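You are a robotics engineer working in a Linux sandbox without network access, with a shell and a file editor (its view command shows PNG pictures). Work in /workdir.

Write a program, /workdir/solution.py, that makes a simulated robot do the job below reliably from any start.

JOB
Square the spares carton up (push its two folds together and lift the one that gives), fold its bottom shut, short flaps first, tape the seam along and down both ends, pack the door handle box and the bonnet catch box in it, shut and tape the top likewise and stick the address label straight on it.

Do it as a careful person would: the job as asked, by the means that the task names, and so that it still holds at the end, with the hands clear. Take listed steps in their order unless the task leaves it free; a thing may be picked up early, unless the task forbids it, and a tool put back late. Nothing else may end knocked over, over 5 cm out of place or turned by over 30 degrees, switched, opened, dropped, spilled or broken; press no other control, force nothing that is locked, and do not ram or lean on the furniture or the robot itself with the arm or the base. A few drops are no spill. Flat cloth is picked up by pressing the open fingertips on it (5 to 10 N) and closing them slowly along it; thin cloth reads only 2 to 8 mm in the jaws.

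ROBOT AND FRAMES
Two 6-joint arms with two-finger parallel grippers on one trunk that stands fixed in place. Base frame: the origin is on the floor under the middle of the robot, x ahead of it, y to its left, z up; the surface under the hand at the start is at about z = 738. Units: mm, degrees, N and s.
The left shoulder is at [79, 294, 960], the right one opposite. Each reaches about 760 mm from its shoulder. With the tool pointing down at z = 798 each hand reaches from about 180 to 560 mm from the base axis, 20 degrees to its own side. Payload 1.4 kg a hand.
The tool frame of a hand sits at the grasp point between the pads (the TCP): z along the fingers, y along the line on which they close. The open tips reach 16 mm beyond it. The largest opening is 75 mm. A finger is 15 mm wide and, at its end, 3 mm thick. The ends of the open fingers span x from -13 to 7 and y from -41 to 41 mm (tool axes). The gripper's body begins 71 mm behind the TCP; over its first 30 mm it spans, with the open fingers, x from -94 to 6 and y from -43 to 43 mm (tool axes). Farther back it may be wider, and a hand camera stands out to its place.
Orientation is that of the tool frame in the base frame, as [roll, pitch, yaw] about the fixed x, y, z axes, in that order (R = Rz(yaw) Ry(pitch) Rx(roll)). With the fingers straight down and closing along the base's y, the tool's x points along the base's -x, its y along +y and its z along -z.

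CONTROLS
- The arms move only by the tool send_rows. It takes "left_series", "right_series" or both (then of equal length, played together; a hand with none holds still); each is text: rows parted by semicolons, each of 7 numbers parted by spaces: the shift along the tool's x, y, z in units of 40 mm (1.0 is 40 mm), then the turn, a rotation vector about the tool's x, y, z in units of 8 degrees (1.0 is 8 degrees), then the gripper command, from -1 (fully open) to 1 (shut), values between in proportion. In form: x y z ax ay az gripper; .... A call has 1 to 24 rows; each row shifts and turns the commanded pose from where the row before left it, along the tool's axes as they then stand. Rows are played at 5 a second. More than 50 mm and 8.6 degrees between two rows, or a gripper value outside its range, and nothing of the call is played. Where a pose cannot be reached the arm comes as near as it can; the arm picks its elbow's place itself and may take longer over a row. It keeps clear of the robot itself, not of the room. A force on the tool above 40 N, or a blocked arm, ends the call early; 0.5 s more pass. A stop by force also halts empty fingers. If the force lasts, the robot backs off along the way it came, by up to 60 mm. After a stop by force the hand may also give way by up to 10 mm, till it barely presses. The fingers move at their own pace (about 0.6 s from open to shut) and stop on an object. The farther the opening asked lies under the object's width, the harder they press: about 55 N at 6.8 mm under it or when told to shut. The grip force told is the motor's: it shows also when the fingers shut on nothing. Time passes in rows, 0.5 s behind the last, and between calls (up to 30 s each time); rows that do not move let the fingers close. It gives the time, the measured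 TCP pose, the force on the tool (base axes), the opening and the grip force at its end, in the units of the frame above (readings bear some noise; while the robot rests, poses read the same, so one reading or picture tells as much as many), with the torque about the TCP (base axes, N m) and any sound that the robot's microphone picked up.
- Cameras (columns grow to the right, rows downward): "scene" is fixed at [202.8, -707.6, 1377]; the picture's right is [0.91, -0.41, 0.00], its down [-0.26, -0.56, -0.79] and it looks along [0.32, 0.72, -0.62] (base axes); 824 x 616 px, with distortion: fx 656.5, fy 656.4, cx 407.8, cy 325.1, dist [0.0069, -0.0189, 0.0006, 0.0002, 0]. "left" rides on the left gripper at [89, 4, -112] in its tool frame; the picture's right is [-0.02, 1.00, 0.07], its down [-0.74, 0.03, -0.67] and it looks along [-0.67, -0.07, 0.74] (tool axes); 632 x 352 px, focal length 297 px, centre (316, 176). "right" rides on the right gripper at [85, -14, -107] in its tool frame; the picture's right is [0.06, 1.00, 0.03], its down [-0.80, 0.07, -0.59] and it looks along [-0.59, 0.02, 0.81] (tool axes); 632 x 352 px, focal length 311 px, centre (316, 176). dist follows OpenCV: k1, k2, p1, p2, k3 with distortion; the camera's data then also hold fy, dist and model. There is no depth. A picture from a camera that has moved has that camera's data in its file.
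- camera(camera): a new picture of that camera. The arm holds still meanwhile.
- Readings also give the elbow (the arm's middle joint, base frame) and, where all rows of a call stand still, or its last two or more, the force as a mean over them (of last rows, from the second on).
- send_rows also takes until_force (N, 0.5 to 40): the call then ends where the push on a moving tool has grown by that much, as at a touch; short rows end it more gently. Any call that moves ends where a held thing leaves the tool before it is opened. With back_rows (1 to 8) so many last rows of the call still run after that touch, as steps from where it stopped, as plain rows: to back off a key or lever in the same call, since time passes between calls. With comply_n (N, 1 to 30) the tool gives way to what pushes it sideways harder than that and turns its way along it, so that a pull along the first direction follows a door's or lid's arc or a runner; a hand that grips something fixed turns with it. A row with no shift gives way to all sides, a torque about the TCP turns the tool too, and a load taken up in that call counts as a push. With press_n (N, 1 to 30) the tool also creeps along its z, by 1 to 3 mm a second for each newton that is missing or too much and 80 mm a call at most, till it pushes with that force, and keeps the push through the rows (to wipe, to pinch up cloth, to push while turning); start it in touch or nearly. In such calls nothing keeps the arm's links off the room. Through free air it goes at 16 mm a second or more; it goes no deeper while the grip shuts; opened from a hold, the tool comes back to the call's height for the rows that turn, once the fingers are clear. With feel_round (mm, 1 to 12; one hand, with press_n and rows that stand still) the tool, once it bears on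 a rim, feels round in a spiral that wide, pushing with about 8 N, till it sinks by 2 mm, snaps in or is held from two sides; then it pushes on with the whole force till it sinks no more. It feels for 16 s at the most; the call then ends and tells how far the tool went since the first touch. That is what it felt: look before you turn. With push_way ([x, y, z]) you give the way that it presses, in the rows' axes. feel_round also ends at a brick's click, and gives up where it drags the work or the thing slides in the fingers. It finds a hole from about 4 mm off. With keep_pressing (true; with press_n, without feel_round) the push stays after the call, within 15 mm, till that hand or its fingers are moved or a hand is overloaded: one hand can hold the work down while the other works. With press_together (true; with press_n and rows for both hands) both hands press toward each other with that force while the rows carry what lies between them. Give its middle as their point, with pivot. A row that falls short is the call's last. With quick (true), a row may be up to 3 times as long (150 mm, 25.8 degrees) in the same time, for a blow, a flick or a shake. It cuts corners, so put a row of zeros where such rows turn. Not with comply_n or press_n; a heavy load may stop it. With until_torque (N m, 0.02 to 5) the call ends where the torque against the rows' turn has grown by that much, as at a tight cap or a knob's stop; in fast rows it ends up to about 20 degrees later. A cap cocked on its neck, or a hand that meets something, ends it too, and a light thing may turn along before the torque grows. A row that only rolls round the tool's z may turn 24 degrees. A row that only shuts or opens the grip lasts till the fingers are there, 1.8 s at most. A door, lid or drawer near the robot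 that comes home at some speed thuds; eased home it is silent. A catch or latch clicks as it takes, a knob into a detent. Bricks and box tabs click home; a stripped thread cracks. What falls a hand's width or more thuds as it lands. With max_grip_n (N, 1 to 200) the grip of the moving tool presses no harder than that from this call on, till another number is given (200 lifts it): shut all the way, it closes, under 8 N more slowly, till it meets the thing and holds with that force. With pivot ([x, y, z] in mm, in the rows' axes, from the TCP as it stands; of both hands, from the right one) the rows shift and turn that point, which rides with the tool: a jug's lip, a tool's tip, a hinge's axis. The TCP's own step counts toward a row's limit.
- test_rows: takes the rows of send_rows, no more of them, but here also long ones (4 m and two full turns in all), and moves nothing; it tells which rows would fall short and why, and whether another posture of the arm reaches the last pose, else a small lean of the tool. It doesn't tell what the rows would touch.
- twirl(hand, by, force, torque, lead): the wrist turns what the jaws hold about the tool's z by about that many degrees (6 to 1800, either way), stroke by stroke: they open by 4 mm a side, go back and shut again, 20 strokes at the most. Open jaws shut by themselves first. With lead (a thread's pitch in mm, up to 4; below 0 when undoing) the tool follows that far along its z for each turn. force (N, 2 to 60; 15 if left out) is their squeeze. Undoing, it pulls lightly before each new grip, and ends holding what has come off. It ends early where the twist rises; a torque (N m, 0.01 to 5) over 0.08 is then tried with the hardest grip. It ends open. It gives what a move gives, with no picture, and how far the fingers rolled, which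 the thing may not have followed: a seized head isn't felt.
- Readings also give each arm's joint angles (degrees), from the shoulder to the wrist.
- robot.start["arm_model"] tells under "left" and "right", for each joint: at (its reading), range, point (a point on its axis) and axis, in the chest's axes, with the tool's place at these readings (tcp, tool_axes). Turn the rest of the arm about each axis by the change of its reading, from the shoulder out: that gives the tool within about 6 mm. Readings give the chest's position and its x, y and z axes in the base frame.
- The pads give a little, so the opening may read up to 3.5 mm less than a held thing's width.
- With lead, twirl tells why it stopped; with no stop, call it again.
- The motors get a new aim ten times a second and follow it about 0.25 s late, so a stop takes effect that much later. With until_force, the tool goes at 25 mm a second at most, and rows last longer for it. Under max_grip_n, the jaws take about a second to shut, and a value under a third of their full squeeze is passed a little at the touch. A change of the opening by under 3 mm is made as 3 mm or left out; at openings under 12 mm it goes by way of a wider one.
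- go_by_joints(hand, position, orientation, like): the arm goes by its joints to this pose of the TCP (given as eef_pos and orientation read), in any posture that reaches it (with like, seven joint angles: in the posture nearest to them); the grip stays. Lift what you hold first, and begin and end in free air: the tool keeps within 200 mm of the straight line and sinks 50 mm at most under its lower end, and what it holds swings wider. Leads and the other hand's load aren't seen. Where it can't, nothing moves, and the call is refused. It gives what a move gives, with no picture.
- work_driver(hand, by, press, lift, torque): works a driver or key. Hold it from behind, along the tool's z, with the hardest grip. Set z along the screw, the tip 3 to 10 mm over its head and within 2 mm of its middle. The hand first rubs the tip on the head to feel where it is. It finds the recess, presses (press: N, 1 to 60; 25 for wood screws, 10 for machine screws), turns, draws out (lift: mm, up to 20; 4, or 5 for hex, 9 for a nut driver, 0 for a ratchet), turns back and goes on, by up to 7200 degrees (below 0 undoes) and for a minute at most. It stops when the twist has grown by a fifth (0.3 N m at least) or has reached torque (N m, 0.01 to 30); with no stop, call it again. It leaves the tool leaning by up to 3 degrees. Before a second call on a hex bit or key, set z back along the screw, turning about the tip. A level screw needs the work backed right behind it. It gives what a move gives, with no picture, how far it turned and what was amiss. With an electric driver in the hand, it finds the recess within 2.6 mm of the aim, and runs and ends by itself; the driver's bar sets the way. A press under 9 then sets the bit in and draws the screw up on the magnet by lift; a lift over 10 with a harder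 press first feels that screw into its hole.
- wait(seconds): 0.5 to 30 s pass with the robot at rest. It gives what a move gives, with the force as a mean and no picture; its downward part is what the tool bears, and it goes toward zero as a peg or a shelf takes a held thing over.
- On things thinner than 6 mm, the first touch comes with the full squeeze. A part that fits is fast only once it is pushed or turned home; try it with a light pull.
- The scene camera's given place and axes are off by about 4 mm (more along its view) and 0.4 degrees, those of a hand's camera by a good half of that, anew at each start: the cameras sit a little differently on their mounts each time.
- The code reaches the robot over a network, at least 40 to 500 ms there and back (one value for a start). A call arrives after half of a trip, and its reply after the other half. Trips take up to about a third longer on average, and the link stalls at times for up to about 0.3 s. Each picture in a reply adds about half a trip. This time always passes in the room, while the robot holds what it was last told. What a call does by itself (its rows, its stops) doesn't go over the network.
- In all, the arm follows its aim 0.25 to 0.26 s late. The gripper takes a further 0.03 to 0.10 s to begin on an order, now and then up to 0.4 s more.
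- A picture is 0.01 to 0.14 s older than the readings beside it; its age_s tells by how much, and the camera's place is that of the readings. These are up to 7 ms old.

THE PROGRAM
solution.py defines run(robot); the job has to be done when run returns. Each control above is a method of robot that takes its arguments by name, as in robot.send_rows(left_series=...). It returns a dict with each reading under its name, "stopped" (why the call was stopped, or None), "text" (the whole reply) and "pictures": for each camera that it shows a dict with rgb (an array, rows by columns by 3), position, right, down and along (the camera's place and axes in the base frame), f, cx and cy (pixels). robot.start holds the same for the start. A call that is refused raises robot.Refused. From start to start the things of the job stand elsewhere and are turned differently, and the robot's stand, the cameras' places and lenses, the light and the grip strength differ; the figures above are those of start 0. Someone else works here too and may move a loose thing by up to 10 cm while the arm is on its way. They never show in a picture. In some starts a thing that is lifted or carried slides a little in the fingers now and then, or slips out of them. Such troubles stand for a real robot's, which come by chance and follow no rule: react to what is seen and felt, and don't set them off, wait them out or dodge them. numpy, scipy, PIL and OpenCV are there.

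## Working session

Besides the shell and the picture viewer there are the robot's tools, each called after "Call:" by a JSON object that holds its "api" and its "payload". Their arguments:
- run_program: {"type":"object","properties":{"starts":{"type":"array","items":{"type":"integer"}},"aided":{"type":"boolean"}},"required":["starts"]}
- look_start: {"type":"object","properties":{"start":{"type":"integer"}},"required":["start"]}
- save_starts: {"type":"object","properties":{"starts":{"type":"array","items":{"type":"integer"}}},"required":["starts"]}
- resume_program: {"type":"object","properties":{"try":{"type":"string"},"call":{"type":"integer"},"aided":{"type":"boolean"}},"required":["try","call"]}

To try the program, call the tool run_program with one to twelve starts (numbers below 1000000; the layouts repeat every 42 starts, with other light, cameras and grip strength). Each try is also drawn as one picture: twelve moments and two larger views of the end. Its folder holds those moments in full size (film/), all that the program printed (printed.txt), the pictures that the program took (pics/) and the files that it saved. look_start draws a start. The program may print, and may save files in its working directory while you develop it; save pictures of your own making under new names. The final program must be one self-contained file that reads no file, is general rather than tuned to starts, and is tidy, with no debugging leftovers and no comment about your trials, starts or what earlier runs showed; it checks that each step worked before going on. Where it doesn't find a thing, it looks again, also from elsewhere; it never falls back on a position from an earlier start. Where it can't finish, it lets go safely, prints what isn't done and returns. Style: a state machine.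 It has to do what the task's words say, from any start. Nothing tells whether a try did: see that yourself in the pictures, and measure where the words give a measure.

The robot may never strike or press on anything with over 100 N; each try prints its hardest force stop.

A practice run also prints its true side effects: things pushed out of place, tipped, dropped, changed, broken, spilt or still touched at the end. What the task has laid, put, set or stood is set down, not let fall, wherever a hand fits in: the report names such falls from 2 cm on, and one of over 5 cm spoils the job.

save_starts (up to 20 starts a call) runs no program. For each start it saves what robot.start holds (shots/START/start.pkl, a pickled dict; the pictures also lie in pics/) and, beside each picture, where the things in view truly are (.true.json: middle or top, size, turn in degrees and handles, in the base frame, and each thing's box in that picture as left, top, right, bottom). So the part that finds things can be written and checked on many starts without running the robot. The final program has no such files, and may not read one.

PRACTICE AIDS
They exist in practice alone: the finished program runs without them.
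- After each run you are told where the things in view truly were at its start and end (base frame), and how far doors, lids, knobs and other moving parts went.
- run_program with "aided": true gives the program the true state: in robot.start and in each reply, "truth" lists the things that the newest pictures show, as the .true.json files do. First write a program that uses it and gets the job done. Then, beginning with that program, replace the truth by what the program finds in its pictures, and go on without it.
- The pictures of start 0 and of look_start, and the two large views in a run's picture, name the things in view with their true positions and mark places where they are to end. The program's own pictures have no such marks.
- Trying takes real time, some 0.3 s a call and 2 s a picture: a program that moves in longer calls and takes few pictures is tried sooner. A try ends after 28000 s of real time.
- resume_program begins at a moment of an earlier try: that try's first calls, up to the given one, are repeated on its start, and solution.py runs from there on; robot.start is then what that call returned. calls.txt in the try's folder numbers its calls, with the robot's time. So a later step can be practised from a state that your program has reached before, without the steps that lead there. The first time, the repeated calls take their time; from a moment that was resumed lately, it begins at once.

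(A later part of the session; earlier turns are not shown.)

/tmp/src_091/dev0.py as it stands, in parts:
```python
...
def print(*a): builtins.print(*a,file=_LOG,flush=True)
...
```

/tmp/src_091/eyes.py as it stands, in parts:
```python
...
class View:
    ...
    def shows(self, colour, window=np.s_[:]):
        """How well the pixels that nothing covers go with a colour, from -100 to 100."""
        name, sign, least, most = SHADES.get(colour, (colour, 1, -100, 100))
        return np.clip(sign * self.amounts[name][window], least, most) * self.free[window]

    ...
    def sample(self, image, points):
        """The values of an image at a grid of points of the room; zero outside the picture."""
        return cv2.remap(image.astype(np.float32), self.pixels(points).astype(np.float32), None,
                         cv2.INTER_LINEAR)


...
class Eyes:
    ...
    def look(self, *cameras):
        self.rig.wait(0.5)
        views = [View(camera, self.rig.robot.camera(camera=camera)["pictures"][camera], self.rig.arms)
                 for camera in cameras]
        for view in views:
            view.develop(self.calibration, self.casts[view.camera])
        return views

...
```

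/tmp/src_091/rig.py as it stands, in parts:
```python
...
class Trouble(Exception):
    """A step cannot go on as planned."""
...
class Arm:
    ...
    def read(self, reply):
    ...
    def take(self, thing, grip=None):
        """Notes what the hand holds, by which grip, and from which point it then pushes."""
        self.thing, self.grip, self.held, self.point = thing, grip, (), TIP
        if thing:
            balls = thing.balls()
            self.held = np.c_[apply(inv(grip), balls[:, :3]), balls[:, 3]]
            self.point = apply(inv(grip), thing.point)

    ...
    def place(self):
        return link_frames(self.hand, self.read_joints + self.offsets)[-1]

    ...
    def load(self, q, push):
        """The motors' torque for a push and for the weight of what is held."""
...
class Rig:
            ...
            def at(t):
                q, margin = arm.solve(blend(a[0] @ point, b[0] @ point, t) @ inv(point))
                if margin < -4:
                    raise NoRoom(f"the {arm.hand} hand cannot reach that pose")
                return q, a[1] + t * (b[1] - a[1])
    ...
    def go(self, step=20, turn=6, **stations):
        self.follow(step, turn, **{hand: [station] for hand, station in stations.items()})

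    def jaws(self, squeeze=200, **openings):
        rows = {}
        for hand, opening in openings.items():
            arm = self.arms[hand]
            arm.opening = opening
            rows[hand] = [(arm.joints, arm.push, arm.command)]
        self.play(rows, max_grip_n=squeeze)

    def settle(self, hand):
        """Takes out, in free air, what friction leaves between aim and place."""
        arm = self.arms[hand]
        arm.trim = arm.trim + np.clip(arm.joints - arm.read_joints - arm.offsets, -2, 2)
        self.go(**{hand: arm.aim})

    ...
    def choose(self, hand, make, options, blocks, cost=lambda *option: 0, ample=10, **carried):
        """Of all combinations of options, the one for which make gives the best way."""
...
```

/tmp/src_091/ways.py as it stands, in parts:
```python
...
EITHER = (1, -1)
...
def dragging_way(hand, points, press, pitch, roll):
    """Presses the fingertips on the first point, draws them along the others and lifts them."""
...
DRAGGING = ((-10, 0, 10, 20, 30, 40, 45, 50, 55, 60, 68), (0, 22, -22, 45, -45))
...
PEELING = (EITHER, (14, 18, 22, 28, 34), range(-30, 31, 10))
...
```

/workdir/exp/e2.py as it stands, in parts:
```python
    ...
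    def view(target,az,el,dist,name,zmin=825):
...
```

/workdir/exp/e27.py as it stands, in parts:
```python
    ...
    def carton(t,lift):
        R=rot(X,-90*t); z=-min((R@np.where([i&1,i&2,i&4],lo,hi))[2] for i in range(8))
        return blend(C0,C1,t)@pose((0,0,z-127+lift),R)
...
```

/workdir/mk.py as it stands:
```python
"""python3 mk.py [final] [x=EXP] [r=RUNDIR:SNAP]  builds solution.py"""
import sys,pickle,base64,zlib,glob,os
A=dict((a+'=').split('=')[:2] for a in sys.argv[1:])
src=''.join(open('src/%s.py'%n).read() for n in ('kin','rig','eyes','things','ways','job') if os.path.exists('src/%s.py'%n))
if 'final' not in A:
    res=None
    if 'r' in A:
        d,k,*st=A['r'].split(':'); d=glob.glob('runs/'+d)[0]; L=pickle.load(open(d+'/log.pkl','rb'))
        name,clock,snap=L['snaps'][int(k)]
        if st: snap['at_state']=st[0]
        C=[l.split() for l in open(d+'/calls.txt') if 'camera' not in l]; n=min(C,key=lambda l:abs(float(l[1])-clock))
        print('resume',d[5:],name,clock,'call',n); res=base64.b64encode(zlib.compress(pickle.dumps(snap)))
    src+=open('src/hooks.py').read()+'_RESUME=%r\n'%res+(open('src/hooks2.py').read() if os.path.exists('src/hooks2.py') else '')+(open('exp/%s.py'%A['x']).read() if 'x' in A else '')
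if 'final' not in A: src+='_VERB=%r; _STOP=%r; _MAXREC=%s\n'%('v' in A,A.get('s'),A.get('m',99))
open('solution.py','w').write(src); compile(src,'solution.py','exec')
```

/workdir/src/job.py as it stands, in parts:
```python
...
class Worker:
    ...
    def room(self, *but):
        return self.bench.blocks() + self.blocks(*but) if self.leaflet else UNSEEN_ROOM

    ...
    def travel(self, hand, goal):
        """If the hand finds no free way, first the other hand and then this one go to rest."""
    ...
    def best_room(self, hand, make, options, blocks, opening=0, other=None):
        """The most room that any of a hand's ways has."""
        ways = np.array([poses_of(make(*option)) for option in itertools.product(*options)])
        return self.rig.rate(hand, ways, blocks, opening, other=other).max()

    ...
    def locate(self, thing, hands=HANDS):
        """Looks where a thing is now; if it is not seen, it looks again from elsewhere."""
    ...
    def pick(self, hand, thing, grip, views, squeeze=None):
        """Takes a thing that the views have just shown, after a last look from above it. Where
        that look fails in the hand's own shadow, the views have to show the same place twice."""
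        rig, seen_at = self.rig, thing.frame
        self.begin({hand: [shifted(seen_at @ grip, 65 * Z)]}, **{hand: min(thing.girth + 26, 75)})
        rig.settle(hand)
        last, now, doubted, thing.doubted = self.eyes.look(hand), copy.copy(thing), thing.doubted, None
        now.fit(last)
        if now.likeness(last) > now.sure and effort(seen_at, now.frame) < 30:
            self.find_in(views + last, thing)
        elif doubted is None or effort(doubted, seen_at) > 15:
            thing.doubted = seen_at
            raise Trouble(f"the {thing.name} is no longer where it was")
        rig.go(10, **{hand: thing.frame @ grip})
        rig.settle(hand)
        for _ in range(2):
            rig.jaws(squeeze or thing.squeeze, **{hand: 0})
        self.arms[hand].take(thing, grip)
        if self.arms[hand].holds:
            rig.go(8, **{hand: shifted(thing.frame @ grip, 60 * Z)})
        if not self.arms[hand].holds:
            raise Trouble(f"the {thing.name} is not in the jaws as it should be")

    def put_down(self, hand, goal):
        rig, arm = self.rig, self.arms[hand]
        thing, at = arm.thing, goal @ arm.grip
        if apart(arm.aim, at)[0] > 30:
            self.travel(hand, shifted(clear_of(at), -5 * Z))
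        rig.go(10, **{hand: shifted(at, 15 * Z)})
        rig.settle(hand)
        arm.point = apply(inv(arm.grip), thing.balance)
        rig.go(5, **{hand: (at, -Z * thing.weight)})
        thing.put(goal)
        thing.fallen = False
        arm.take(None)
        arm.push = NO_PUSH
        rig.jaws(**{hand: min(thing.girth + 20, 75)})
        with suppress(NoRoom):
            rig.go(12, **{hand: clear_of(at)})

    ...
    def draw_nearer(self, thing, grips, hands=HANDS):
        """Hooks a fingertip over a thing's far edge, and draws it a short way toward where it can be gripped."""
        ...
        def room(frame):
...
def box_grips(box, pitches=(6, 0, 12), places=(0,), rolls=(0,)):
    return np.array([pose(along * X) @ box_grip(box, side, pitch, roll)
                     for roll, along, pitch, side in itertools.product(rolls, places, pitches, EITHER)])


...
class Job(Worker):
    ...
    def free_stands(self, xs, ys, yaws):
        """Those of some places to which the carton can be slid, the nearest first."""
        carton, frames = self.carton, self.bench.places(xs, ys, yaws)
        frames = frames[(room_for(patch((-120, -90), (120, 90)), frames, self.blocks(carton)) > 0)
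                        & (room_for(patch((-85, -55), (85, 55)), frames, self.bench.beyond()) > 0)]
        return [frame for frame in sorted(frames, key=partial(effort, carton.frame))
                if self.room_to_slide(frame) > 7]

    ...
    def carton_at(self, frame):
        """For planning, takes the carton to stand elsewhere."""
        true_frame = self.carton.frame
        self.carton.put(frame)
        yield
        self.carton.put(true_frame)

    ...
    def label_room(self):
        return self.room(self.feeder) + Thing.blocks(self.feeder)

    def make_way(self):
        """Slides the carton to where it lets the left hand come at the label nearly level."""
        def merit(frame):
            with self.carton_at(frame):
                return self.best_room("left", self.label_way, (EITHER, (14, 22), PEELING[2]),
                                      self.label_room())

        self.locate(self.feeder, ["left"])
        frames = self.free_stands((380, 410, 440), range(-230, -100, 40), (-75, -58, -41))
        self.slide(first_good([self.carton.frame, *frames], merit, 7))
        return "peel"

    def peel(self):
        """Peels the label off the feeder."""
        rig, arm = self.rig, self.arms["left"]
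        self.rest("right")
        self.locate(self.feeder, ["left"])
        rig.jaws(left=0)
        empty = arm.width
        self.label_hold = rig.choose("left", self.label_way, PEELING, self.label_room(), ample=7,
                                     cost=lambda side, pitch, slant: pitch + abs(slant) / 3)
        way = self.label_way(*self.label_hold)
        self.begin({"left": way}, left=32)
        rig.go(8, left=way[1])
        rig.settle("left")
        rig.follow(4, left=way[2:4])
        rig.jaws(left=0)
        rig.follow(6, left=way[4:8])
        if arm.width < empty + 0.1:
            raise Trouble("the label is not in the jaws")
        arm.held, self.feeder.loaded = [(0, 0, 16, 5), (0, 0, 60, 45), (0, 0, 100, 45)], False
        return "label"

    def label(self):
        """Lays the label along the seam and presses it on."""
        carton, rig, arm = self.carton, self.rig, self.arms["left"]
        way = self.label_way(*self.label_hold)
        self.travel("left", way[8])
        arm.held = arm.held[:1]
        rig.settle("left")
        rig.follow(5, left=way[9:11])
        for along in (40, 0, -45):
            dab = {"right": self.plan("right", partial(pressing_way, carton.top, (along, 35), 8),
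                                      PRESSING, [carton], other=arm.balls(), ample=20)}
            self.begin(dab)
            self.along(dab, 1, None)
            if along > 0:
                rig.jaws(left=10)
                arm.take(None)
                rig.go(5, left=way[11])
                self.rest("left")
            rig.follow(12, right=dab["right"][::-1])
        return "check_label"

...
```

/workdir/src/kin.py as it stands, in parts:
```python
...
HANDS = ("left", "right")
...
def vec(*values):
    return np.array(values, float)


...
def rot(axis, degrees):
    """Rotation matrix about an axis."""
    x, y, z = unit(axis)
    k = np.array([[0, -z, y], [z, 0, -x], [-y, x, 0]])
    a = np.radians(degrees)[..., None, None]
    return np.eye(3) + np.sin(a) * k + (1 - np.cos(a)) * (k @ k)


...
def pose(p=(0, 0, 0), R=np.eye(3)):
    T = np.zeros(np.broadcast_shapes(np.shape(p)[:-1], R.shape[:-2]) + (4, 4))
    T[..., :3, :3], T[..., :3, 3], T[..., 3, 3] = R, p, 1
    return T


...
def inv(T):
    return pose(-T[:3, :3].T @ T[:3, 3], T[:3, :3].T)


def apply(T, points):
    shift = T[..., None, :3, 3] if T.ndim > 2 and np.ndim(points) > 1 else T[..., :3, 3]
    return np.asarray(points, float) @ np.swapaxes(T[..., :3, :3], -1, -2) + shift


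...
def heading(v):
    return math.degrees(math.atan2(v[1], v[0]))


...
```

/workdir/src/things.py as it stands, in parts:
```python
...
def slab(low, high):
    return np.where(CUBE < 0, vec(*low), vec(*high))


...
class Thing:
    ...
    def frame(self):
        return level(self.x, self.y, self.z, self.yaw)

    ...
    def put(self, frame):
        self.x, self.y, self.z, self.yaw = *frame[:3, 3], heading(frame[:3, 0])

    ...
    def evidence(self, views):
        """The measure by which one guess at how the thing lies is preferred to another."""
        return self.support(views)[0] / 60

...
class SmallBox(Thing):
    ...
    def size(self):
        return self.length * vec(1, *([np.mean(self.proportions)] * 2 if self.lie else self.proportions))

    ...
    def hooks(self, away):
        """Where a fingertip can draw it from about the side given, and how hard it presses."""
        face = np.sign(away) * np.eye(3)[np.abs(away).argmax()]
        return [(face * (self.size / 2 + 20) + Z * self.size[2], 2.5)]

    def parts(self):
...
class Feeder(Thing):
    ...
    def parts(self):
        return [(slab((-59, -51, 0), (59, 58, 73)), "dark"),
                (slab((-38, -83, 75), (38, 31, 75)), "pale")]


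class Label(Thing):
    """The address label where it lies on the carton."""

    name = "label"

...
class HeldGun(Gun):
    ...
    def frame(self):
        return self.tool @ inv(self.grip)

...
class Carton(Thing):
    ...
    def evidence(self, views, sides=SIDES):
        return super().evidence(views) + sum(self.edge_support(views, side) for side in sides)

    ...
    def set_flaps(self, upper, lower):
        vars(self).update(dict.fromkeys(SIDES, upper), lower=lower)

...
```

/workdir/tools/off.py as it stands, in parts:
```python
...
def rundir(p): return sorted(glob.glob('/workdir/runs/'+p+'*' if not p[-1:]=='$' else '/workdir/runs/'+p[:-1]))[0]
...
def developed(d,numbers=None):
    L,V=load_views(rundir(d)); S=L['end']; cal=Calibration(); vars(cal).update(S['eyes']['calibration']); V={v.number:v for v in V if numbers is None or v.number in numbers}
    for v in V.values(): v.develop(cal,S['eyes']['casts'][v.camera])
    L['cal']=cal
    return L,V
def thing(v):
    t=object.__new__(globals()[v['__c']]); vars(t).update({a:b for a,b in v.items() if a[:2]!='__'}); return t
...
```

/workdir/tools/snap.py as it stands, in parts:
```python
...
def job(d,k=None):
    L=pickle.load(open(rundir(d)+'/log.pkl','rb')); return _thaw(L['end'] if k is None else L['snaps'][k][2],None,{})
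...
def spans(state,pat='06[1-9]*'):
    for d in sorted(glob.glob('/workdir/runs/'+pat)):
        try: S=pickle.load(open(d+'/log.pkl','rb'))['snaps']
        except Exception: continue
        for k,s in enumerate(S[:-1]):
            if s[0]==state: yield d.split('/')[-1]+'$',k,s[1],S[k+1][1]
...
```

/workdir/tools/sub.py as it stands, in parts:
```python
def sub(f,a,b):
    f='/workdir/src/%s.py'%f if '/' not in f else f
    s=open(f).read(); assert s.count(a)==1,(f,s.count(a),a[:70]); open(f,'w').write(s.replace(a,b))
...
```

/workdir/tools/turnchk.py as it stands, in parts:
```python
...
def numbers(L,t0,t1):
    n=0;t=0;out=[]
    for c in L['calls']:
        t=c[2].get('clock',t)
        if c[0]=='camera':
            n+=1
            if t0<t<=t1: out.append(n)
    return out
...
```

View /workdir/v/a.png

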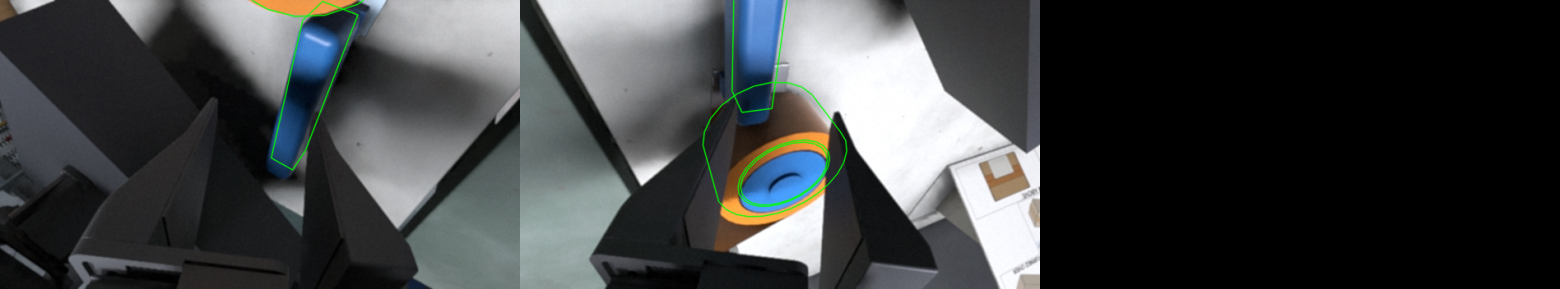

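```bash
cd /workdir && grep -n "def packing_way" -A14 src/ways.py; sed -n 193,200p src/ways.py; grep -n "def choose" -A16 src/rig.py; python3 - <<'EOF'
exec(open('/workdir/tools/turnchk.py').read().split('def one')[0])
d='092_start348'; L=pickle.load(open(rundir(d)+'/log.pkl','rb'))
print([(i,s[0],round(s[1])) for i,s in enumerate(L['snaps']) if 1200<s[1]<1750])
J=job(d,23); C=inv(J.carton.frame); G=L['end']['gauge']
print(J.packed[0].size,J.waiting[0].size)
for n,kw,r in L['calls']:
    if 1385<r.get('clock',0)<1700 and n=='send_rows':
        for h in HANDS:
            if h+'_series' in kw:
                J.arms[h].read(r); p=apply(C@J.arms[h].place,vec(0,0,0))
                if abs(p[0])<100 and abs(p[1])<75 and p[2]<110:
                    print(r['clock'],h,p.round(),r[h+'_width'],[(t['name'][:4],apply(C@G,vec(*t.get('centre',t.get('center')))).round(),round(t.get('turn_deg',t.get('yaw',0))-J.carton.yaw)) for t in r.get('truth') or [] if t['name'].endswith('box')])
J=job('092_start330',32)
print('330',J.best_room('left',J.label_way,PEELING,J.label_room()))
J=job('092_start330',30); 
for f in J.free_stands((380, 410, 440), range(-230, -100, 40), (-75, -58, -41))[:30]:
    with J.carton_at(f): print(f[:2,3].round(),round(heading(f[:3,0])),round(J.best_room('left',J.label_way,(EITHER, (14, 22), PEELING[2]),J.label_room()),1),end='; ')
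EOF
```

```text
199:def packing_way(carton, box, first, end, pitch, lean):
200-    """A box goes down the middle of the carton and then aside, the hand leaning clear of the
201-    wall: the first box to the far side, the second to the near one."""
202-    at = partial(in_carton, carton, box, end)
203-    aside, last = (63 - box.girth / 2, 19) if first else (box.girth / 2 - 53, -4)
204-    return [at(-10, 0, 212, pitch, lean), at(-10, 0, 150, 0.7 * pitch, 0.7 * lean),
205-            at(-6, 0, 95, 3 + 0.3 * pitch, 0.3 * lean), at(10, 0.25 * aside, 62, 8, 0.3 * last),
206-            at(12, 0.75 * aside, 33, 6, 0.7 * last), at(12, aside, 0.42 * abs(last), 6, last)]
207-
208-
209-def sweeping_way(carton, box, end, pitch, lean):
210-    """Shut fingers go down by the near wall and sweep a box that has fallen in to the far side."""
211-    at = partial(in_carton, carton, box, end)
212-    down = packing_way(carton, box, False, end, pitch, lean)[:4]
213-    return down + [at(12, -46, 36, 6, -20), at(12, -50, 9, 6, -23), at(12, -15, 10, 6, -7),
def in_carton(carton, box, end, x, y, z, pitch, lean):
    """A hand that holds a box at a height over the carton's floor, its camera toward one end."""
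    return carton.frame @ pose((end * x, y, z + box.size[2] + 1),
                               rot(X, lean) @ rot(Z, 90 - 90 * end) @ rot(Y, -pitch) @ TOOL_DOWN)


def packing_way(carton, box, first, end, pitch, lean):
    """A box goes down the middle of the carton and then aside, the hand leaning clear of the
307:    def choose(self, hand, make, options, blocks, cost=lambda *option: 0, ample=10, **carried):
308-        """Of all combinations of options, the one for which make gives the best way."""
309-        options = list(itertools.product(*options))
310-        room = self.rate(hand, np.array([poses_of(make(*o)) for o in options]), blocks, **carried)
311-        merit = 4 * np.minimum(room, ample) + 20 * np.minimum(room, 2) - [cost(*o) for o in options]
312-        if room[merit.argmax()] < -3:
313-            raise NoRoom(f"the {hand} hand has no room for that")
314-        return options[merit.argmax()]
315-
316-    def swing(self, hand, postures):
317-        """Takes an arm straight by its joints through some postures."""
318-        def line(a, b):
319-            return {hand: lambda t: (a + t * (b - a), NO_PUSH)}
320-
321-        arm = self.arms[hand]
322-        arm.trim = np.zeros(6)
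323-        legs = [line(a, b) for a, b in itertools.pairwise([arm.joints, *postures])]
[(17, 'pack', 1218), (18, 'arrange', 1223), (19, 'pack', 1261), (20, 'check_pack', 1311), (21, 'pack', 1333), (22, 'arrange', 1338), (23, 'pack', 1385), (24, 'recover', 1422), (25, 'pack', 1464), (26, 'recover', 1498), (27, 'pack', 1541), (28, 'recover', 1576), (29, 'pack', 1619), (30, 'check_pack', 1660), (31, 'fold_short', 1684)]
[126.9  43.9  35. ] [90.2 55.1 40.3]
1419.8 left [ 14. -17.  74.] 54.3 [('door', array([-10.,  34.,  26.]), 179), ('bonn', array([ 12., -16.,  66.]), 181)]
1421.0 left [ 14. -17.  73.] 54.3 [('door', array([-10.,  34.,  26.]), 179), ('bonn', array([ 12., -16.,  66.]), 181)]
1424.3 left [ 13. -15.  75.] 54.3 [('door', array([-10.,  34.,  26.]), 179), ('bonn', array([ 12., -16.,  66.]), 181)]
1496.0 left [ 11. -18.  74.] 54.3 [('door', array([-10.,  33.,  26.]), 179), ('bonn', array([  9., -17.,  66.]), 180)]
1497.1 left [ 10. -18.  73.] 54.3 [('door', array([-10.,  33.,  26.]), 179), ('bonn', array([  9., -17.,  66.]), 180)]
1500.4 left [  9. -17.  76.] 54.3 [('door', array([-9., 34., 26.]), 179), ('bonn', array([  8., -18.,  66.]), 180)]
1573.9 left [ 12. -19.  77.] 54.3 [('door', array([-9., 34., 26.]), 179), ('bonn', array([ 14., -17.,  66.]), 181)]
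1575.0 left [ 12. -18.  76.] 54.3 [('door', array([-9., 34., 26.]), 179), ('bonn', array([ 14., -17.,  66.]), 181)]
1578.5 left [ 12. -16.  78.] 54.3 [('door', array([-9., 34., 26.]), 179), ('bonn', array([ 14., -17.,  66.]), 181)]
1651.8 left [ 10. -25.  52.] 54.3 [('door', array([-9., 34., 26.]), 179), ('bonn', array([ 10., -24.,  41.]), 180)]
1652.9 left [  9. -26.  40.] 54.3 [('door', array([-9., 34., 26.]), 179), ('bonn', array([ 11., -26.,  30.]), 180)]
1654.1 left [ 10. -26.  40.] 64.4 [('door', array([-11.,  39.,  26.]), 181), ('bonn', array([ 10., -28.,  28.]), 181)]
330 -5.4771488904775225
[ 410. -110.] -41 -5.1; [ 440. -110.] -41 -5.1; [ 410. -110.] -58 -5.1; [ 440. -110.] -58 -5.1; [ 410. -150.] -41 -1.2; [ 440. -150.] -41 -5.1; [ 410. -110.] -75 -5.1; [ 410. -150.] -58 -5.1; [ 440. -150.] -58 -5.1; [ 380. -150.] -58 -5.1; [ 440. -110.] -75 -5.1; [ 380. -110.] -75 -5.1; [ 410. -190.] -41 -5.1; [ 440. -190.] -41 -2.4; [ 380. -190.] -41 -5.1; [ 410. -150.] -75 -5.1; [ 410. -190.] -58 -5.1; [ 440. -150.] -75 -5.1; [ 440. -190.] -58 -5.1; [ 380. -150.] -75 -5.1; [ 380. -190.] -58 -3.6; [ 410. -230.] -41 -1.8; [ 440. -230.] -41 -5.1; [ 380. -230.] -41 10.5; [ 410. -190.] -75 -5.1; [ 440. -190.] -75 -5.1; [ 410. -230.] -58 -5.1; [ 380. -190.] -75 -1.6; [ 440. -230.] -58 -5.1; [ 380. -230.] -58 9.5; 
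```

```bash
cd /workdir && grep -n "def patch" -A4 src/*.py | head -6; grep -n "def busy" -A2 src/rig.py; python3 - <<'EOF'
exec(open('/workdir/tools/sub.py').read())
sub('things','''        """Where a fingertip can draw it from about the side given, and how hard it presses."""
        face = np.sign(away) * np.eye(3)[np.abs(away).argmax()]
        return [(face * (self.size / 2 + 20) + Z * self.size[2], 2.5)]
''','''        """Where a fingertip can draw it from about the side given, and how hard it presses: behind
        it or, where the robot's trunk may be in the way, on its top."""
        face, top = np.sign(away) * np.eye(3)[np.abs(away).argmax()], Z * self.size[2]
        return [(top + face * (self.size / 2 + 20), 2.5)] + [(top, 6)] * bool(self.frame[0, :3] @ away < -0.5)
''')
sub('things','''                (slab((-38, -83, 75), (38, 31, 75)), "pale")]
''','''                (slab((-38, -83, 75), (38, 31, 75)), "pale")]

    def shows_label(self, view):
        """Whether a picture shows the label on the feeder's dark top."""
        spots = apply(self.frame, [[(x, y, 75) for x in range(-28, 29, 8)] for y in range(-42, 23, 8)])
        return view.sample(view.shows("pale"), spots).mean() > 20
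''')
sub('ways','''    aside, last = (63 - box.girth / 2, 19) if first else (box.girth / 2 - 53, -4)
''','''    aside, last, early = (63 - box.girth / 2, 19, 0.25) if first else (box.girth / 2 - 53, -4, 0.5)
''')
sub('ways','''at(10, 0.25 * aside, 62, 8, 0.3 * last),
            at(12, 0.75 * aside, 33,''','''at(10, early * aside, 62, 8, 0.3 * last),
            at(12, (early + 0.5) * aside, 33,''')
sub('job','''        """Peels the label off the feeder."""
        rig, arm = self.rig, self.arms["left"]
''','''        """Peels the label off the feeder. It may be too thin to show in the jaws' opening."""
        rig, arm = self.rig, self.arms["left"]
        self.carton.set_flaps(upper=90.0, lower=90)
''')
sub('job','''        self.locate(self.feeder, ["left"])
        frames = self.free_stands(''','''        self.carton.set_flaps(upper=90.0, lower=90)
        self.locate(self.feeder, ["left"])
        frames = self.free_stands(''')
sub('job','''        if arm.width < empty + 0.1:
            raise Trouble("the label is not in the jaws")
        arm.held, self.feeder.loaded = [(0, 0, 16, 5), (0, 0, 60, 45), (0, 0, 100, 45)], False
''','''        arm.held, self.feeder.loaded = [(0, 0, 16, 5), (0, 0, 60, 45), (0, 0, 100, 45)], False
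        self.travel("left", way[8])
        if arm.width < empty + 0.05 and any(map(self.feeder.shows_label, self.eyes.look("scene"))):
            arm.held, self.feeder.loaded = (), True
            raise Trouble("the label is still on the feeder")
''')
sub('job','''        self.travel("left", way[8])
        arm.held = arm.held[:1]''','''        self.travel("left", way[8])
        arm.held = arm.held[:1]''')
sub('job','''        rig.go(10, **{hand: thing.frame @ grip})
        rig.settle(hand)
        for _ in range(2):
            rig.jaws(squeeze or thing.squeeze, **{hand: 0})
        self.arms[hand].take(thing, grip)
''','''        self.close_on(hand, thing, grip, squeeze or thing.squeeze)
''')
sub('job','''    def put_down(self, hand, goal):
''','''    def close_on(self, hand, thing, grip, squeeze):
        """Shuts the jaws on a thing, and again a little higher if they meet something too wide."""
        rig, arm = self.rig, self.arms[hand]
        opening = arm.opening
        for higher in (0, 7):
            if higher:
                rig.jaws(**{hand: opening})
            rig.go(10, **{hand: thing.frame @ grip @ pose(-higher * Z)})
            rig.settle(hand)
            for _ in range(2):
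                rig.jaws(squeeze, **{hand: 0})
            if arm.width < thing.girth + 6:
                break
        arm.take(thing, grip)

    def put_down(self, hand, goal):
''')
EOF
sed -n 97,106p src/job.py; grep -n "def travel" -A22 src/rig.py; cat > /tmp/t1.py <<'EOF'
exec(open('/workdir/tools/turnchk.py').read().split('def one')[0])
J=job('092_start339',19); box=J.waiting[0]
grips = box_grips(box, (0, 8, 15, 22, 30, 45), (0, 18, -18), (0, 12, -12))
def drag(thing,tracks,**presses):
    h=list(tracks)[0]
    try: o=J.rig.choose(h,lambda *o:dragging_way(h,tracks[h],presses[h],*o),DRAGGING,J.room(thing),cost=partial(dragging_cost,h))
    except NoRoom: raise
    print(h,presses,np.round(tracks[h]).tolist(),o)
J.drag=drag
for x,y,yaw in ((190,249,90),(187,284,105),(175,249,90),(185,100,90),(190,-100,80)):
    box.put(J.bench.at(x,y,yaw))
    try: J.draw_nearer(box,grips)
    except NoRoom as e: print(x,y,e)
A=[];B=[]
for d,k,t0,t1 in list(spans('peel','09*')):
    L=pickle.load(open(rundir(d)+'/log.pkl','rb')); sc=[v['number'] for v in L['views'] if v['camera']=='scene']
    before=[n for n in numbers(L,0,t0) if n in sc][-1]; after=[n for n in numbers(L,t1+60,1e9) if n in sc][-1]
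    V=developed(d[:-1]+'$',[before,after])[1]; F=job(d,k+1).feeder
    spots = apply(F.frame, [[(x, y, 75) for x in range(-28, 29, 8)] for y in range(-42, 23, 8)])
    for n,o in ((before,A),(after,B)): o.append(round(V[n].sample(V[n].shows('pale'),spots).mean()))
print(A);print(B)
EOF
python3 /tmp/t1.py
```

```text
src/things.py:19:def patch(low, high):
src/things.py-20-    """Points that cover a rectangle just above the bench."""
src/things.py-21-    return np.mgrid[low[0]:high[0]:9j, low[1]:high[1]:7j, 8:9].reshape(3, -1).T
src/things.py-22-
src/things.py-23-
74:    def busy(self):
75-        return len(self.held) > 0 or self.push.any()
76-
    def travel(self, hand, goal):
        """If the hand finds no free way, first the other hand and then this one go to rest."""
        for mover in (other_hand(hand), hand):
            with suppress(NoRoom):
                return self.rig.travel(hand, goal, self.room())
            if not self.arms[mover].busy:
                with suppress(NoRoom):
                    self.rest(mover)
        return self.rig.travel(hand, goal, self.room())

326:    def travel(self, hand, goal, blocks, berth=12):
327-        """Takes a hand through free air, by way of up to two other postures."""
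328-        arm, other = self.arms[hand], self.arms[other_hand(hand)].balls()
329-        start, (end, margin) = arm.joints, arm.solve(with_push(goal)[0])
330-        if margin < -3 or gap_between(arm.sweeps([goal]), other) < 5:
331-            raise NoRoom(f"the {hand} hand cannot reach that pose")
332-
333-        def gap(q):
334-            return self.clearance(hand, q, blocks, max(arm.width, arm.opening), arm.held, other)
335-
336-        def free(a, b):
337-            t = np.linspace(0, 1, 4 + int(np.abs(b - a).max() / 2.5))
338-            gaps = gap(a + t[:, None] * (b - a))
339-            ends = np.minimum(gaps[0] - 2 + 40 * t, gaps[-1] + 38 - 40 * t)
340-            return np.all(gaps >= np.minimum(berth, ends))
341-
342-        if free(start, end):
343-            return self.swing(hand, [end])
344-        random = np.random.default_rng(0)
345-        vias = (start + (end - start) * np.clip(random.uniform(-0.5, 1.5, (1500, 1)), 0, 1)
346-                + random.normal(size=(1500, 6)) * random.uniform(4, 35, (1500, 1)))
347-        vias = np.clip(vias, JOINT_LOW + 14, JOINT_HIGH - 14)
348-        vias = vias[arm.takes(vias, link_frames(hand, vias)[-1]) & (gap(vias) > 1.6 * berth)]
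left {'left': 6} [[190.0, 249.0, 771.0], [245.0, 249.0, 771.0]] (-10, -45)
left {'left': 6} [[187.0, 284.0, 771.0], [242.0, 284.0, 771.0]] (-10, -45)
left {'left': 6} [[175.0, 249.0, 771.0], [230.0, 249.0, 771.0]] (-10, -45)
left {'left': 6} [[185.0, 100.0, 772.0], [240.0, 100.0, 772.0]] (-10, -45)
right {'right': 6} [[190.0, -100.0, 773.0], [245.0, -100.0, 773.0]] (-10, 22)Traceback (most recent call last):
  File "/tmp/t1.py", line 17, in <module>
    before=[n for n in numbers(L,0,t0) if n in sc][-1]; after=[n for n in numbers(L,t1+60,1e9) if n in sc][-1]
                                                              ~~~~~~~~~~~~~~~~~~~~~~~~~~~~~~~~~~~~~~~~~~~~^^^^
IndexError: list index out of range
```

```bash
cd /workdir && sed -i 's/numbers(L,t1+60,1e9)/numbers(L,t1,1e9)/' /tmp/t1.py && python3 /tmp/t1.py | tail -2; python3 mk.py m=6 r=092_start339:17
```

```text
[91, 0, 73, 0, 0, 18, 0, 40, 26, 77, 93, 15, 72, 0, 72, 65, 0, 51, 55, 81, 0, 12, 45, 54, 40, 0, 11, 66]
[0, -4, -8, -8, 0, 0, -1, 0, 0, -27, -21, -7, 0, -3, -5, 8, 0, -1, 14, -20, 0, 20, 55, 57, 12, -6, -15, -3]
resume 092_start339 pack 1131.6 call ['557', '1131.6', 's', 'wait']
```

```bash
cd /workdir && sed -i 's/spots).mean() > 20/spots).mean() > 30/' src/things.py && python3 mk.py m=6 s=fold_short r=092_start339:17
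```

```text
resume 092_start339 pack 1131.6 call ['557', '1131.6', 's', 'wait']
```

Call:
{"api": "resume_program", "payload": {"try": "092_start339", "call": 557, "aided": true}}

```text
start 339: the program ran to its end; ended at 1323 s after 88 calls; force stops 0; side effects: none; picture: runs/093_start339/film.png
truly, at the start (base frame, mm): spares carton middle [381.0, -39.0, 739.0], turned -112.0 degrees; door handle box middle [287.0, 254.0, 756.0], turned 96.0 degrees; spares carton inside top [340.0, -22.0, 816.0], turned -112.0 degrees; bonnet catch box middle [206.0, 245.0, 757.0], turned 88.0 degrees; address label middle [490.0, 152.0, 812.0], turned -86.0 degrees; spares carton front bottom flap middle [299.0, -6.0, 739.0], turned to 0.0 degrees (shut 90.0, open 0.0); spares carton left bottom flap middle [313.0, 21.0, 745.0], turned to 0.0 degrees (shut 90.0, open 0.0); spares carton back bottom flap middle [243.0, -145.0, 748.0], turned to 0.0 degrees (shut 90.0, open 0.0); spares carton left wall middle [392.0, -11.0, 745.0], turned to 2.0 degrees (shut 90.0, open 0.0); spares carton right bottom flap middle [236.0, -174.0, 742.0], turned to -0.0 degrees (shut 90.0, open 0.0); spares carton back wall middle [326.0, -178.0, 748.0], turned to 178.0 degrees (shut 90.0, open 0.0); spares carton right wall middle [314.0, -206.0, 742.0], turned to 2.0 degrees (shut 90.0, open 0.0); label feeder middle [516.0, 154.0, 775.0], turned -86.0 degrees; spares carton left top flap middle [471.0, -42.0, 745.0], turned to 0.0 degrees (shut 90.0, open 0.0); spares carton front top flap middle [464.0, -72.0, 739.0], turned to 0.0 degrees (shut 90.0, open 0.0); spares carton back top flap middle [408.0, -211.0, 748.0], turned to 0.0 degrees (shut 90.0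, open 0.0)
truly, at the end (base frame, mm): spares carton middle [445.0, -226.0, 790.0], turned -79.0 degrees; door handle box middle [412.0, -241.0, 763.0], turned -80.0 degrees; spares carton inside top [370.0, -240.0, 745.0], turned -79.0 degrees; bonnet catch box middle [350.0, -256.0, 764.0], turned -81.0 degrees; address label middle [490.0, 152.0, 812.0], turned -86.0 degrees; spares carton left top flap middle [350.0, -137.0, 875.0], turned to -1.5 degrees (shut 90.0, open 0.0); spares carton back top flap middle [294.0, -261.0, 878.0], turned to -1.5 degrees (shut 90.0, open 0.0); spares carton right top flap middle [390.0, -348.0, 875.0], turned to 0.0 degrees (shut 90.0, open 0.0); spares carton front top flap middle [447.0, -225.0, 878.0], turned to -3.5 degrees (shut 90.0, open 0.0); spares carton left wall middle [350.0, -138.0, 790.0], turned to 87.5 degrees (shut 90.0, open 0.0); spares carton back wall middle [295.0, -261.0, 790.0], turned to 92.5 degrees (shut 90.0, open 0.0); spares carton right wall middle [390.0, -348.0, 790.0], turned to 87.5 degrees (shut 90.0, open 0.0); spares carton left bottom flap middle [359.0, -175.0, 743.0], turned to 89.9 degrees (shut 90.0, open 0.0); spares carton back bottom flap middle [333.0, -254.0, 739.0], turned to 90.2 degrees (shut 90.0, open 0.0); spares carton right bottom flap middle [382.0, -311.0, 743.0], turned to 89.9 degrees (shut 90.0, open 0.0); spares carton front bottom flap middle [408.0, -233.0, 739.0], turned to 90.2 degrees (shut 90.0, open 0.0)
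truly, parts that move: spares carton front bottom flap turns from 90 (shut) to 0 (open) degrees: 0 at the start, -15.7 to 90.3 on the way, 90.2 at the end; spares carton left bottom flap turns from 90 (shut) to 0 (open) degrees: 0 at the start, -14.9 to 149 on the way, 89.9 at the end; spares carton back bottom flap turns from 90 (shut) to 0 (open) degrees: 0 at the start, -19.2 to 90.3 on the way, 90.2 at the end; spares carton left wall turns from 90 (shut) to 0 (open) degrees: 2 at the start, 2 to 135 on the way, 87.5 at the end; spares carton right bottom flap turns from 90 (shut) to 0 (open) degrees: -0 at the start, -0.1 to 145 on the way, 89.9 at the end; spares carton back wall turns from 90 (shut) to 0 (open) degrees: 178 at the start, 45 to 178 on the way, 92.5 at the end; spares carton right wall turns from 90 (shut) to 0 (open) degrees: 2 at the start, 2 to 135 on the way, 87.5 at the end; spares carton left top flap turns from 90 (shut) to 0 (open) degrees: 0 at the start, -1.5 to 13.3 on the way, -1.5 at the end
```

```bash
cd /workdir && grep "see bonnet" runs/093_start339/out.txt | cut -c1-40 | tr '\n' ';'
python3 mk.py m=3 s=tape r=092_start335:10
```

```text
  see bonnet #1 (190 248 89) err [ 0 -5 ;  see bonnet #5 (190 249 90) err [ 0 -3 ;  see bonnet #6 (248 246 88) err [ 1 -6 ;  see bonnet #7 (246 249 87) err [-1 -3 ;  see bonnet #8 (240 182 81) err [ 0 -2 ;  see bonnet #9 (239 182 81) err [-1 -2 ;  see bonnet #12 (356 -259 -79) err [  3;resume 092_start335 take_gun 710.9 call ['364', '710.9', 's', 'wait']
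```

Call:
{"api": "resume_program", "payload": {"try": "092_start335", "call": 364, "aided": true}}

```text
start 335: the simulator could not run this start; take another
```

```bash
cd /workdir && grep -v "see carton\|lie" runs/094_start335/out.txt | cut -c1-90 | head -12; cat > /tmp/t2.py <<'EOF'
exec(open('/workdir/tools/snap.py').read())
d=sys.argv[1]; L=pickle.load(open(rundir(d)+'/log.pkl','rb')); J=job(d,0); G=None; GA=L['end']['gauge']
for n,kw,r in L['calls'][:int(sys.argv[2])]:
    for t in r.get('truth') or []:
        if 'gun' in t['name']: G=t
    if n=='send_rows' and G:
        a=J.arms['right']; a.read(r); c=apply(GA,vec(*G.get('centre',G.get('center')))); p=a.place[:3,3]
        if p[2]<850: print(r['clock'],r['right_width'],((p-c)@rot(Z,G.get('turn_deg',G.get('yaw',0)))).round(),round(p[2]-J.bench.at(*p[:2],0)[2,3]),c.round(),np.round(r['right_force']))
EOF
python3 /tmp/t2.py 094 32
```

```text
grep: runs/094_start335/out.txt: No such file or directory
Traceback (most recent call last):
  File "/tmp/t2.py", line 2, in <module>
    d=sys.argv[1]; L=pickle.load(open(rundir(d)+'/log.pkl','rb')); J=job(d,0); G=None; GA=L['end']['gauge']
                                      ~~~~~~^^^
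  File "<string>", line 8, in rundir
IndexError: list index out of range
```

```bash
cd /workdir && python3 mk.py m=20 && rm -rf /tmp/src_095 && cp -r src /tmp/src_095
```

```text
(no output)
```

Call:
{"api": "run_program", "payload": {"starts": [337,350,355,357,358,359,365,369,372,377,381,390], "aided": true}}

```text
start 337: the program ran to its end; ended at 2306 s after 1193 calls; force stops 0; side effects: none; picture: runs/095_start337/film.png
truly, at the start (base frame, mm): spares carton middle [415.0, -253.0, 740.0], turned -87.0 degrees; door handle box middle [530.0, -107.0, 757.0], turned -27.0 degrees; spares carton inside top [370.0, -255.0, 817.0], turned -87.0 degrees; bonnet catch box middle [306.0, -69.0, 758.0], turned 122.0 degrees; address label middle [583.0, 36.0, 813.0], turned -76.0 degrees; spares carton left bottom flap middle [328.0, -227.0, 746.0], turned to 0.0 degrees (shut 90.0, open 0.0); spares carton front bottom flap middle [326.0, -258.0, 740.0], turned to 0.0 degrees (shut 90.0, open 0.0); spares carton back bottom flap middle [335.0, -407.0, 749.0], turned to 0.0 degrees (shut 90.0, open 0.0); spares carton left wall middle [413.0, -222.0, 746.0], turned to 2.0 degrees (shut 90.0, open 0.0); spares carton right bottom flap middle [340.0, -437.0, 742.0], turned to -0.0 degrees (shut 90.0, open 0.0); spares carton back wall middle [423.0, -402.0, 749.0], turned to 178.0 degrees (shut 90.0, open 0.0); spares carton right wall middle [425.0, -432.0, 742.0], turned to 2.0 degrees (shut 90.0, open 0.0); spares carton left top flap middle [498.0, -218.0, 746.0], turned to 0.0 degrees (shut 90.0, open 0.0); spares carton front top flap middle [503.0, -247.0, 740.0], turned to 0.0 degrees (shut 90.0, open 0.0); spares carton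 back top flap middle [512.0, -397.0, 749.0], turned to 0.0 degrees (shut 90.0, open 0.0); label feeder middle [608.0, 42.0, 776.0], turned -76.0 degrees
truly, at the end (base frame, mm): spares carton middle [470.0, -134.0, 790.0], turned -41.0 degrees; address label middle [447.0, -165.0, 843.0], turned -129.0 degrees; spares carton back top flap middle [400.0, -226.0, 841.0], turned to 90.2 degrees (shut 90.0, open 0.0); spares carton left top flap middle [372.0, -148.0, 837.0], turned to 90.1 degrees (shut 90.0, open 0.0); spares carton back wall middle [375.0, -255.0, 791.0], turned to 92.6 degrees (shut 90.0, open 0.0); spares carton right top flap middle [474.0, -240.0, 837.0], turned to 90.0 degrees (shut 90.0, open 0.0); spares carton front top flap middle [446.0, -163.0, 841.0], turned to 90.3 degrees (shut 90.0, open 0.0); spares carton left wall middle [342.0, -125.0, 791.0], turned to 87.4 degrees (shut 90.0, open 0.0); spares carton back bottom flap middle [400.0, -226.0, 740.0], turned to 90.0 degrees (shut 90.0, open 0.0); spares carton right wall middle [504.0, -264.0, 790.0], turned to 87.4 degrees (shut 90.0, open 0.0)
truly, parts that move: spares carton left bottom flap turns from 90 (shut) to 0 (open) degrees: 0 at the start, -15.3 to 148.8 on the way, 89.7 at the end; spares carton front bottom flap turns from 90 (shut) to 0 (open) degrees: 0 at the start, -15.4 to 90.3 on the way, 90 at the end; spares carton back bottom flap turns from 90 (shut) to 0 (open) degrees: 0 at the start, -18.3 to 90.3 on the way, 90 at the end; spares carton left wall turns from 90 (shut) to 0 (open) degrees: 2 at the start, 2 to 135 on the way, 87.4 at the end; spares carton right bottom flap turns from 90 (shut) to 0 (open) degrees: -0 at the start, -0.2 to 144.5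 on the way, 89.7 at the end; spares carton back wall turns from 90 (shut) to 0 (open) degrees: 178 at the start, 45 to 178 on the way, 92.6 at the end; spares carton right wall turns from 90 (shut) to 0 (open) degrees: 2 at the start, 2 to 135 on the way, 87.4 at the end; spares carton left top flap turns from 90 (shut) to 0 (open) degrees: 0 at the start, -15.2 to 149.7 on the way, 90.1 at the end

start 350: the program ran to its end; ended at 1986 s after 986 calls; force stops 0; side effects: none; picture: runs/095_start350/film.png
truly, at the start (base frame, mm): spares carton middle [360.0, -65.0, 744.0], turned -68.0 degrees; door handle box middle [329.0, 299.0, 759.0], turned 77.0 degrees; spares carton inside top [319.0, -82.0, 821.0], turned -68.0 degrees; bonnet catch box middle [350.0, 182.0, 760.0], turned 107.0 degrees; address label middle [588.0, 213.0, 818.0], turned -59.0 degrees; spares carton left bottom flap middle [270.0, -69.0, 751.0], turned to 0.0 degrees (shut 90.0, open 0.0); spares carton left wall middle [349.0, -37.0, 751.0], turned to 2.0 degrees (shut 90.0, open 0.0); spares carton front bottom flap middle [278.0, -98.0, 744.0], turned to 0.0 degrees (shut 90.0, open 0.0); spares carton back bottom flap middle [333.0, -237.0, 754.0], turned to 0.0 degrees (shut 90.0, open 0.0); spares carton back wall middle [415.0, -205.0, 754.0], turned to 178.0 degrees (shut 90.0, open 0.0); spares carton left top flap middle [428.0, -6.0, 751.0], turned to 0.0 degrees (shut 90.0, open 0.0); spares carton front top flap middle [443.0, -33.0, 744.0], turned to 0.0 degrees (shut 90.0, open 0.0); spares carton right bottom flap middle [347.0, -264.0, 747.0], turned to -0.0 degrees (shut 90.0, open 0.0); spares carton right wall middle [427.0, -233.0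, 747.0], turned to 2.0 degrees (shut 90.0, open 0.0); spares carton back top flap middle [498.0, -172.0, 754.0], turned to 0.0 degrees (shut 90.0, open 0.0); spares carton right top flap middle [505.0, -201.0, 747.0], turned to -0.0 degrees (shut 90.0, open 0.0)
truly, at the end (base frame, mm): spares carton middle [475.0, -44.0, 795.0], turned -44.0 degrees; address label middle [446.0, -75.0, 848.0], turned -133.0 degrees; spares carton back top flap middle [399.0, -131.0, 846.0], turned to 90.2 degrees (shut 90.0, open 0.0); spares carton back wall middle [373.0, -159.0, 795.0], turned to 92.5 degrees (shut 90.0, open 0.0); spares carton right top flap middle [472.0, -150.0, 842.0], turned to 89.9 degrees (shut 90.0, open 0.0); spares carton left top flap middle [375.0, -52.0, 842.0], turned to 89.9 degrees (shut 90.0, open 0.0); spares carton front top flap middle [448.0, -71.0, 846.0], turned to 90.0 degrees (shut 90.0, open 0.0); spares carton left wall middle [347.0, -27.0, 795.0], turned to 87.5 degrees (shut 90.0, open 0.0); spares carton right wall middle [500.0, -175.0, 795.0], turned to 87.5 degrees (shut 90.0, open 0.0)
truly, parts that move: spares carton left bottom flap turns from 90 (shut) to 0 (open) degrees: 0 at the start, -16.2 to 148.3 on the way, 89.7 at the end; spares carton left wall turns from 90 (shut) to 0 (open) degrees: 2 at the start, 2 to 135 on the way, 87.5 at the end; spares carton front bottom flap turns from 90 (shut) to 0 (open) degrees: 0 at the start, -8.1 to 90.3 on the way, 90 at the end; spares carton back bottom flap turns from 90 (shut) to 0 (open) degrees: 0 at the start, -18.6 to 90.3 on the way, 90 at the end; spares carton back wall turns from 90 (shut) to 0 (open) degrees: 178 at the start, 45 to 178 on the way, 92.5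 at the end; spares carton left top flap turns from 90 (shut) to 0 (open) degrees: 0 at the start, -15.7 to 149.4 on the way, 89.9 at the end; spares carton front top flap turns from 90 (shut) to 0 (open) degrees: 0 at the start, -19.8 to 90.3 on the way, 90 at the end; spares carton right bottom flap turns from 90 (shut) to 0 (open) degrees: -0 at the start, -0.2 to 145.3 on the way, 89.7 at the end

start 355: the program ran to its end; ended at 2051 s after 962 calls; force stops 0; side effects: none; picture: runs/095_start355/film.png
truly, at the start (base frame, mm): spares carton middle [495.0, -37.0, 734.0], turned -65.0 degrees; door handle box middle [453.0, 233.0, 749.0], turned 61.0 degrees; spares carton inside top [455.0, -55.0, 810.0], turned -65.0 degrees; bonnet catch box middle [342.0, 165.0, 750.0], turned -51.0 degrees; address label middle [630.0, 209.0, 807.0], turned -54.0 degrees; spares carton left bottom flap middle [405.0, -45.0, 740.0], turned to 0.0 degrees (shut 90.0, open 0.0); spares carton front bottom flap middle [414.0, -74.0, 734.0], turned to 0.0 degrees (shut 90.0, open 0.0); spares carton back bottom flap middle [478.0, -210.0, 743.0], turned to 0.0 degrees (shut 90.0, open 0.0); spares carton left wall middle [482.0, -9.0, 740.0], turned to 2.0 degrees (shut 90.0, open 0.0); spares carton right bottom flap middle [494.0, -236.0, 736.0], turned to -0.0 degrees (shut 90.0, open 0.0); label feeder middle [651.0, 225.0, 769.0], turned -54.0 degrees; spares carton left top flap middle [559.0, 27.0, 740.0], turned to 0.0 degrees (shut 90.0, open 0.0); spares carton back wall middle [558.0, -172.0, 743.0], turned to 178.0 degrees (shut 90.0, open 0.0); spares carton right wall middle [571.0, -200.0, 736.0], turned to 2.0 degrees (shut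 90.0, open 0.0); spares carton front top flap middle [576.0, 1.0, 734.0], turned to 0.0 degrees (shut 90.0, open 0.0); spares carton back top flap middle [639.0, -135.0, 743.0], turned to 0.0 degrees (shut 90.0, open 0.0)
truly, at the end (base frame, mm): spares carton middle [471.0, -56.0, 784.0], turned -47.0 degrees; address label middle [440.0, -83.0, 837.0], turned -137.0 degrees; spares carton back top flap middle [391.0, -139.0, 835.0], turned to 90.2 degrees (shut 90.0, open 0.0); spares carton back wall middle [363.0, -165.0, 784.0], turned to 92.0 degrees (shut 90.0, open 0.0); spares carton right top flap middle [463.0, -161.0, 831.0], turned to 89.9 degrees (shut 90.0, open 0.0); spares carton left top flap middle [371.0, -60.0, 831.0], turned to 89.9 degrees (shut 90.0, open 0.0); spares carton left wall middle [344.0, -33.0, 784.0], turned to 88.0 degrees (shut 90.0, open 0.0); spares carton front top flap middle [444.0, -82.0, 835.0], turned to 89.9 degrees (shut 90.0, open 0.0); spares carton right wall middle [490.0, -188.0, 784.0], turned to 88.0 degrees (shut 90.0, open 0.0)
truly, parts that move: spares carton left bottom flap turns from 90 (shut) to 0 (open) degrees: 0 at the start, -15.3 to 149.1 on the way, 89.7 at the end; spares carton front bottom flap turns from 90 (shut) to 0 (open) degrees: 0 at the start, -13.8 to 90.3 on the way, 90 at the end; spares carton back bottom flap turns from 90 (shut) to 0 (open) degrees: 0 at the start, -16.5 to 90.3 on the way, 90 at the end; spares carton left wall turns from 90 (shut) to 0 (open) degrees: 2 at the start, 2 to 135 on the way, 88 at the end; spares carton right bottom flap turns from 90 (shut) to 0 (open) degrees: -0 at the start, -0.5 to 144.8 on the way, 89.7 at the end; spares carton left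 top flap turns from 90 (shut) to 0 (open) degrees: 0 at the start, -15.7 to 148.7 on the way, 89.9 at the end; spares carton back wall turns from 90 (shut) to 0 (open) degrees: 178 at the start, 45 to 178 on the way, 92 at the end; spares carton right wall turns from 90 (shut) to 0 (open) degrees: 2 at the start, 2 to 135 on the way, 88 at the end

start 357: the program ran to its end; ended at 2003 s after 1031 calls; force stops 0; side effects: none; picture: runs/095_start357/film.png
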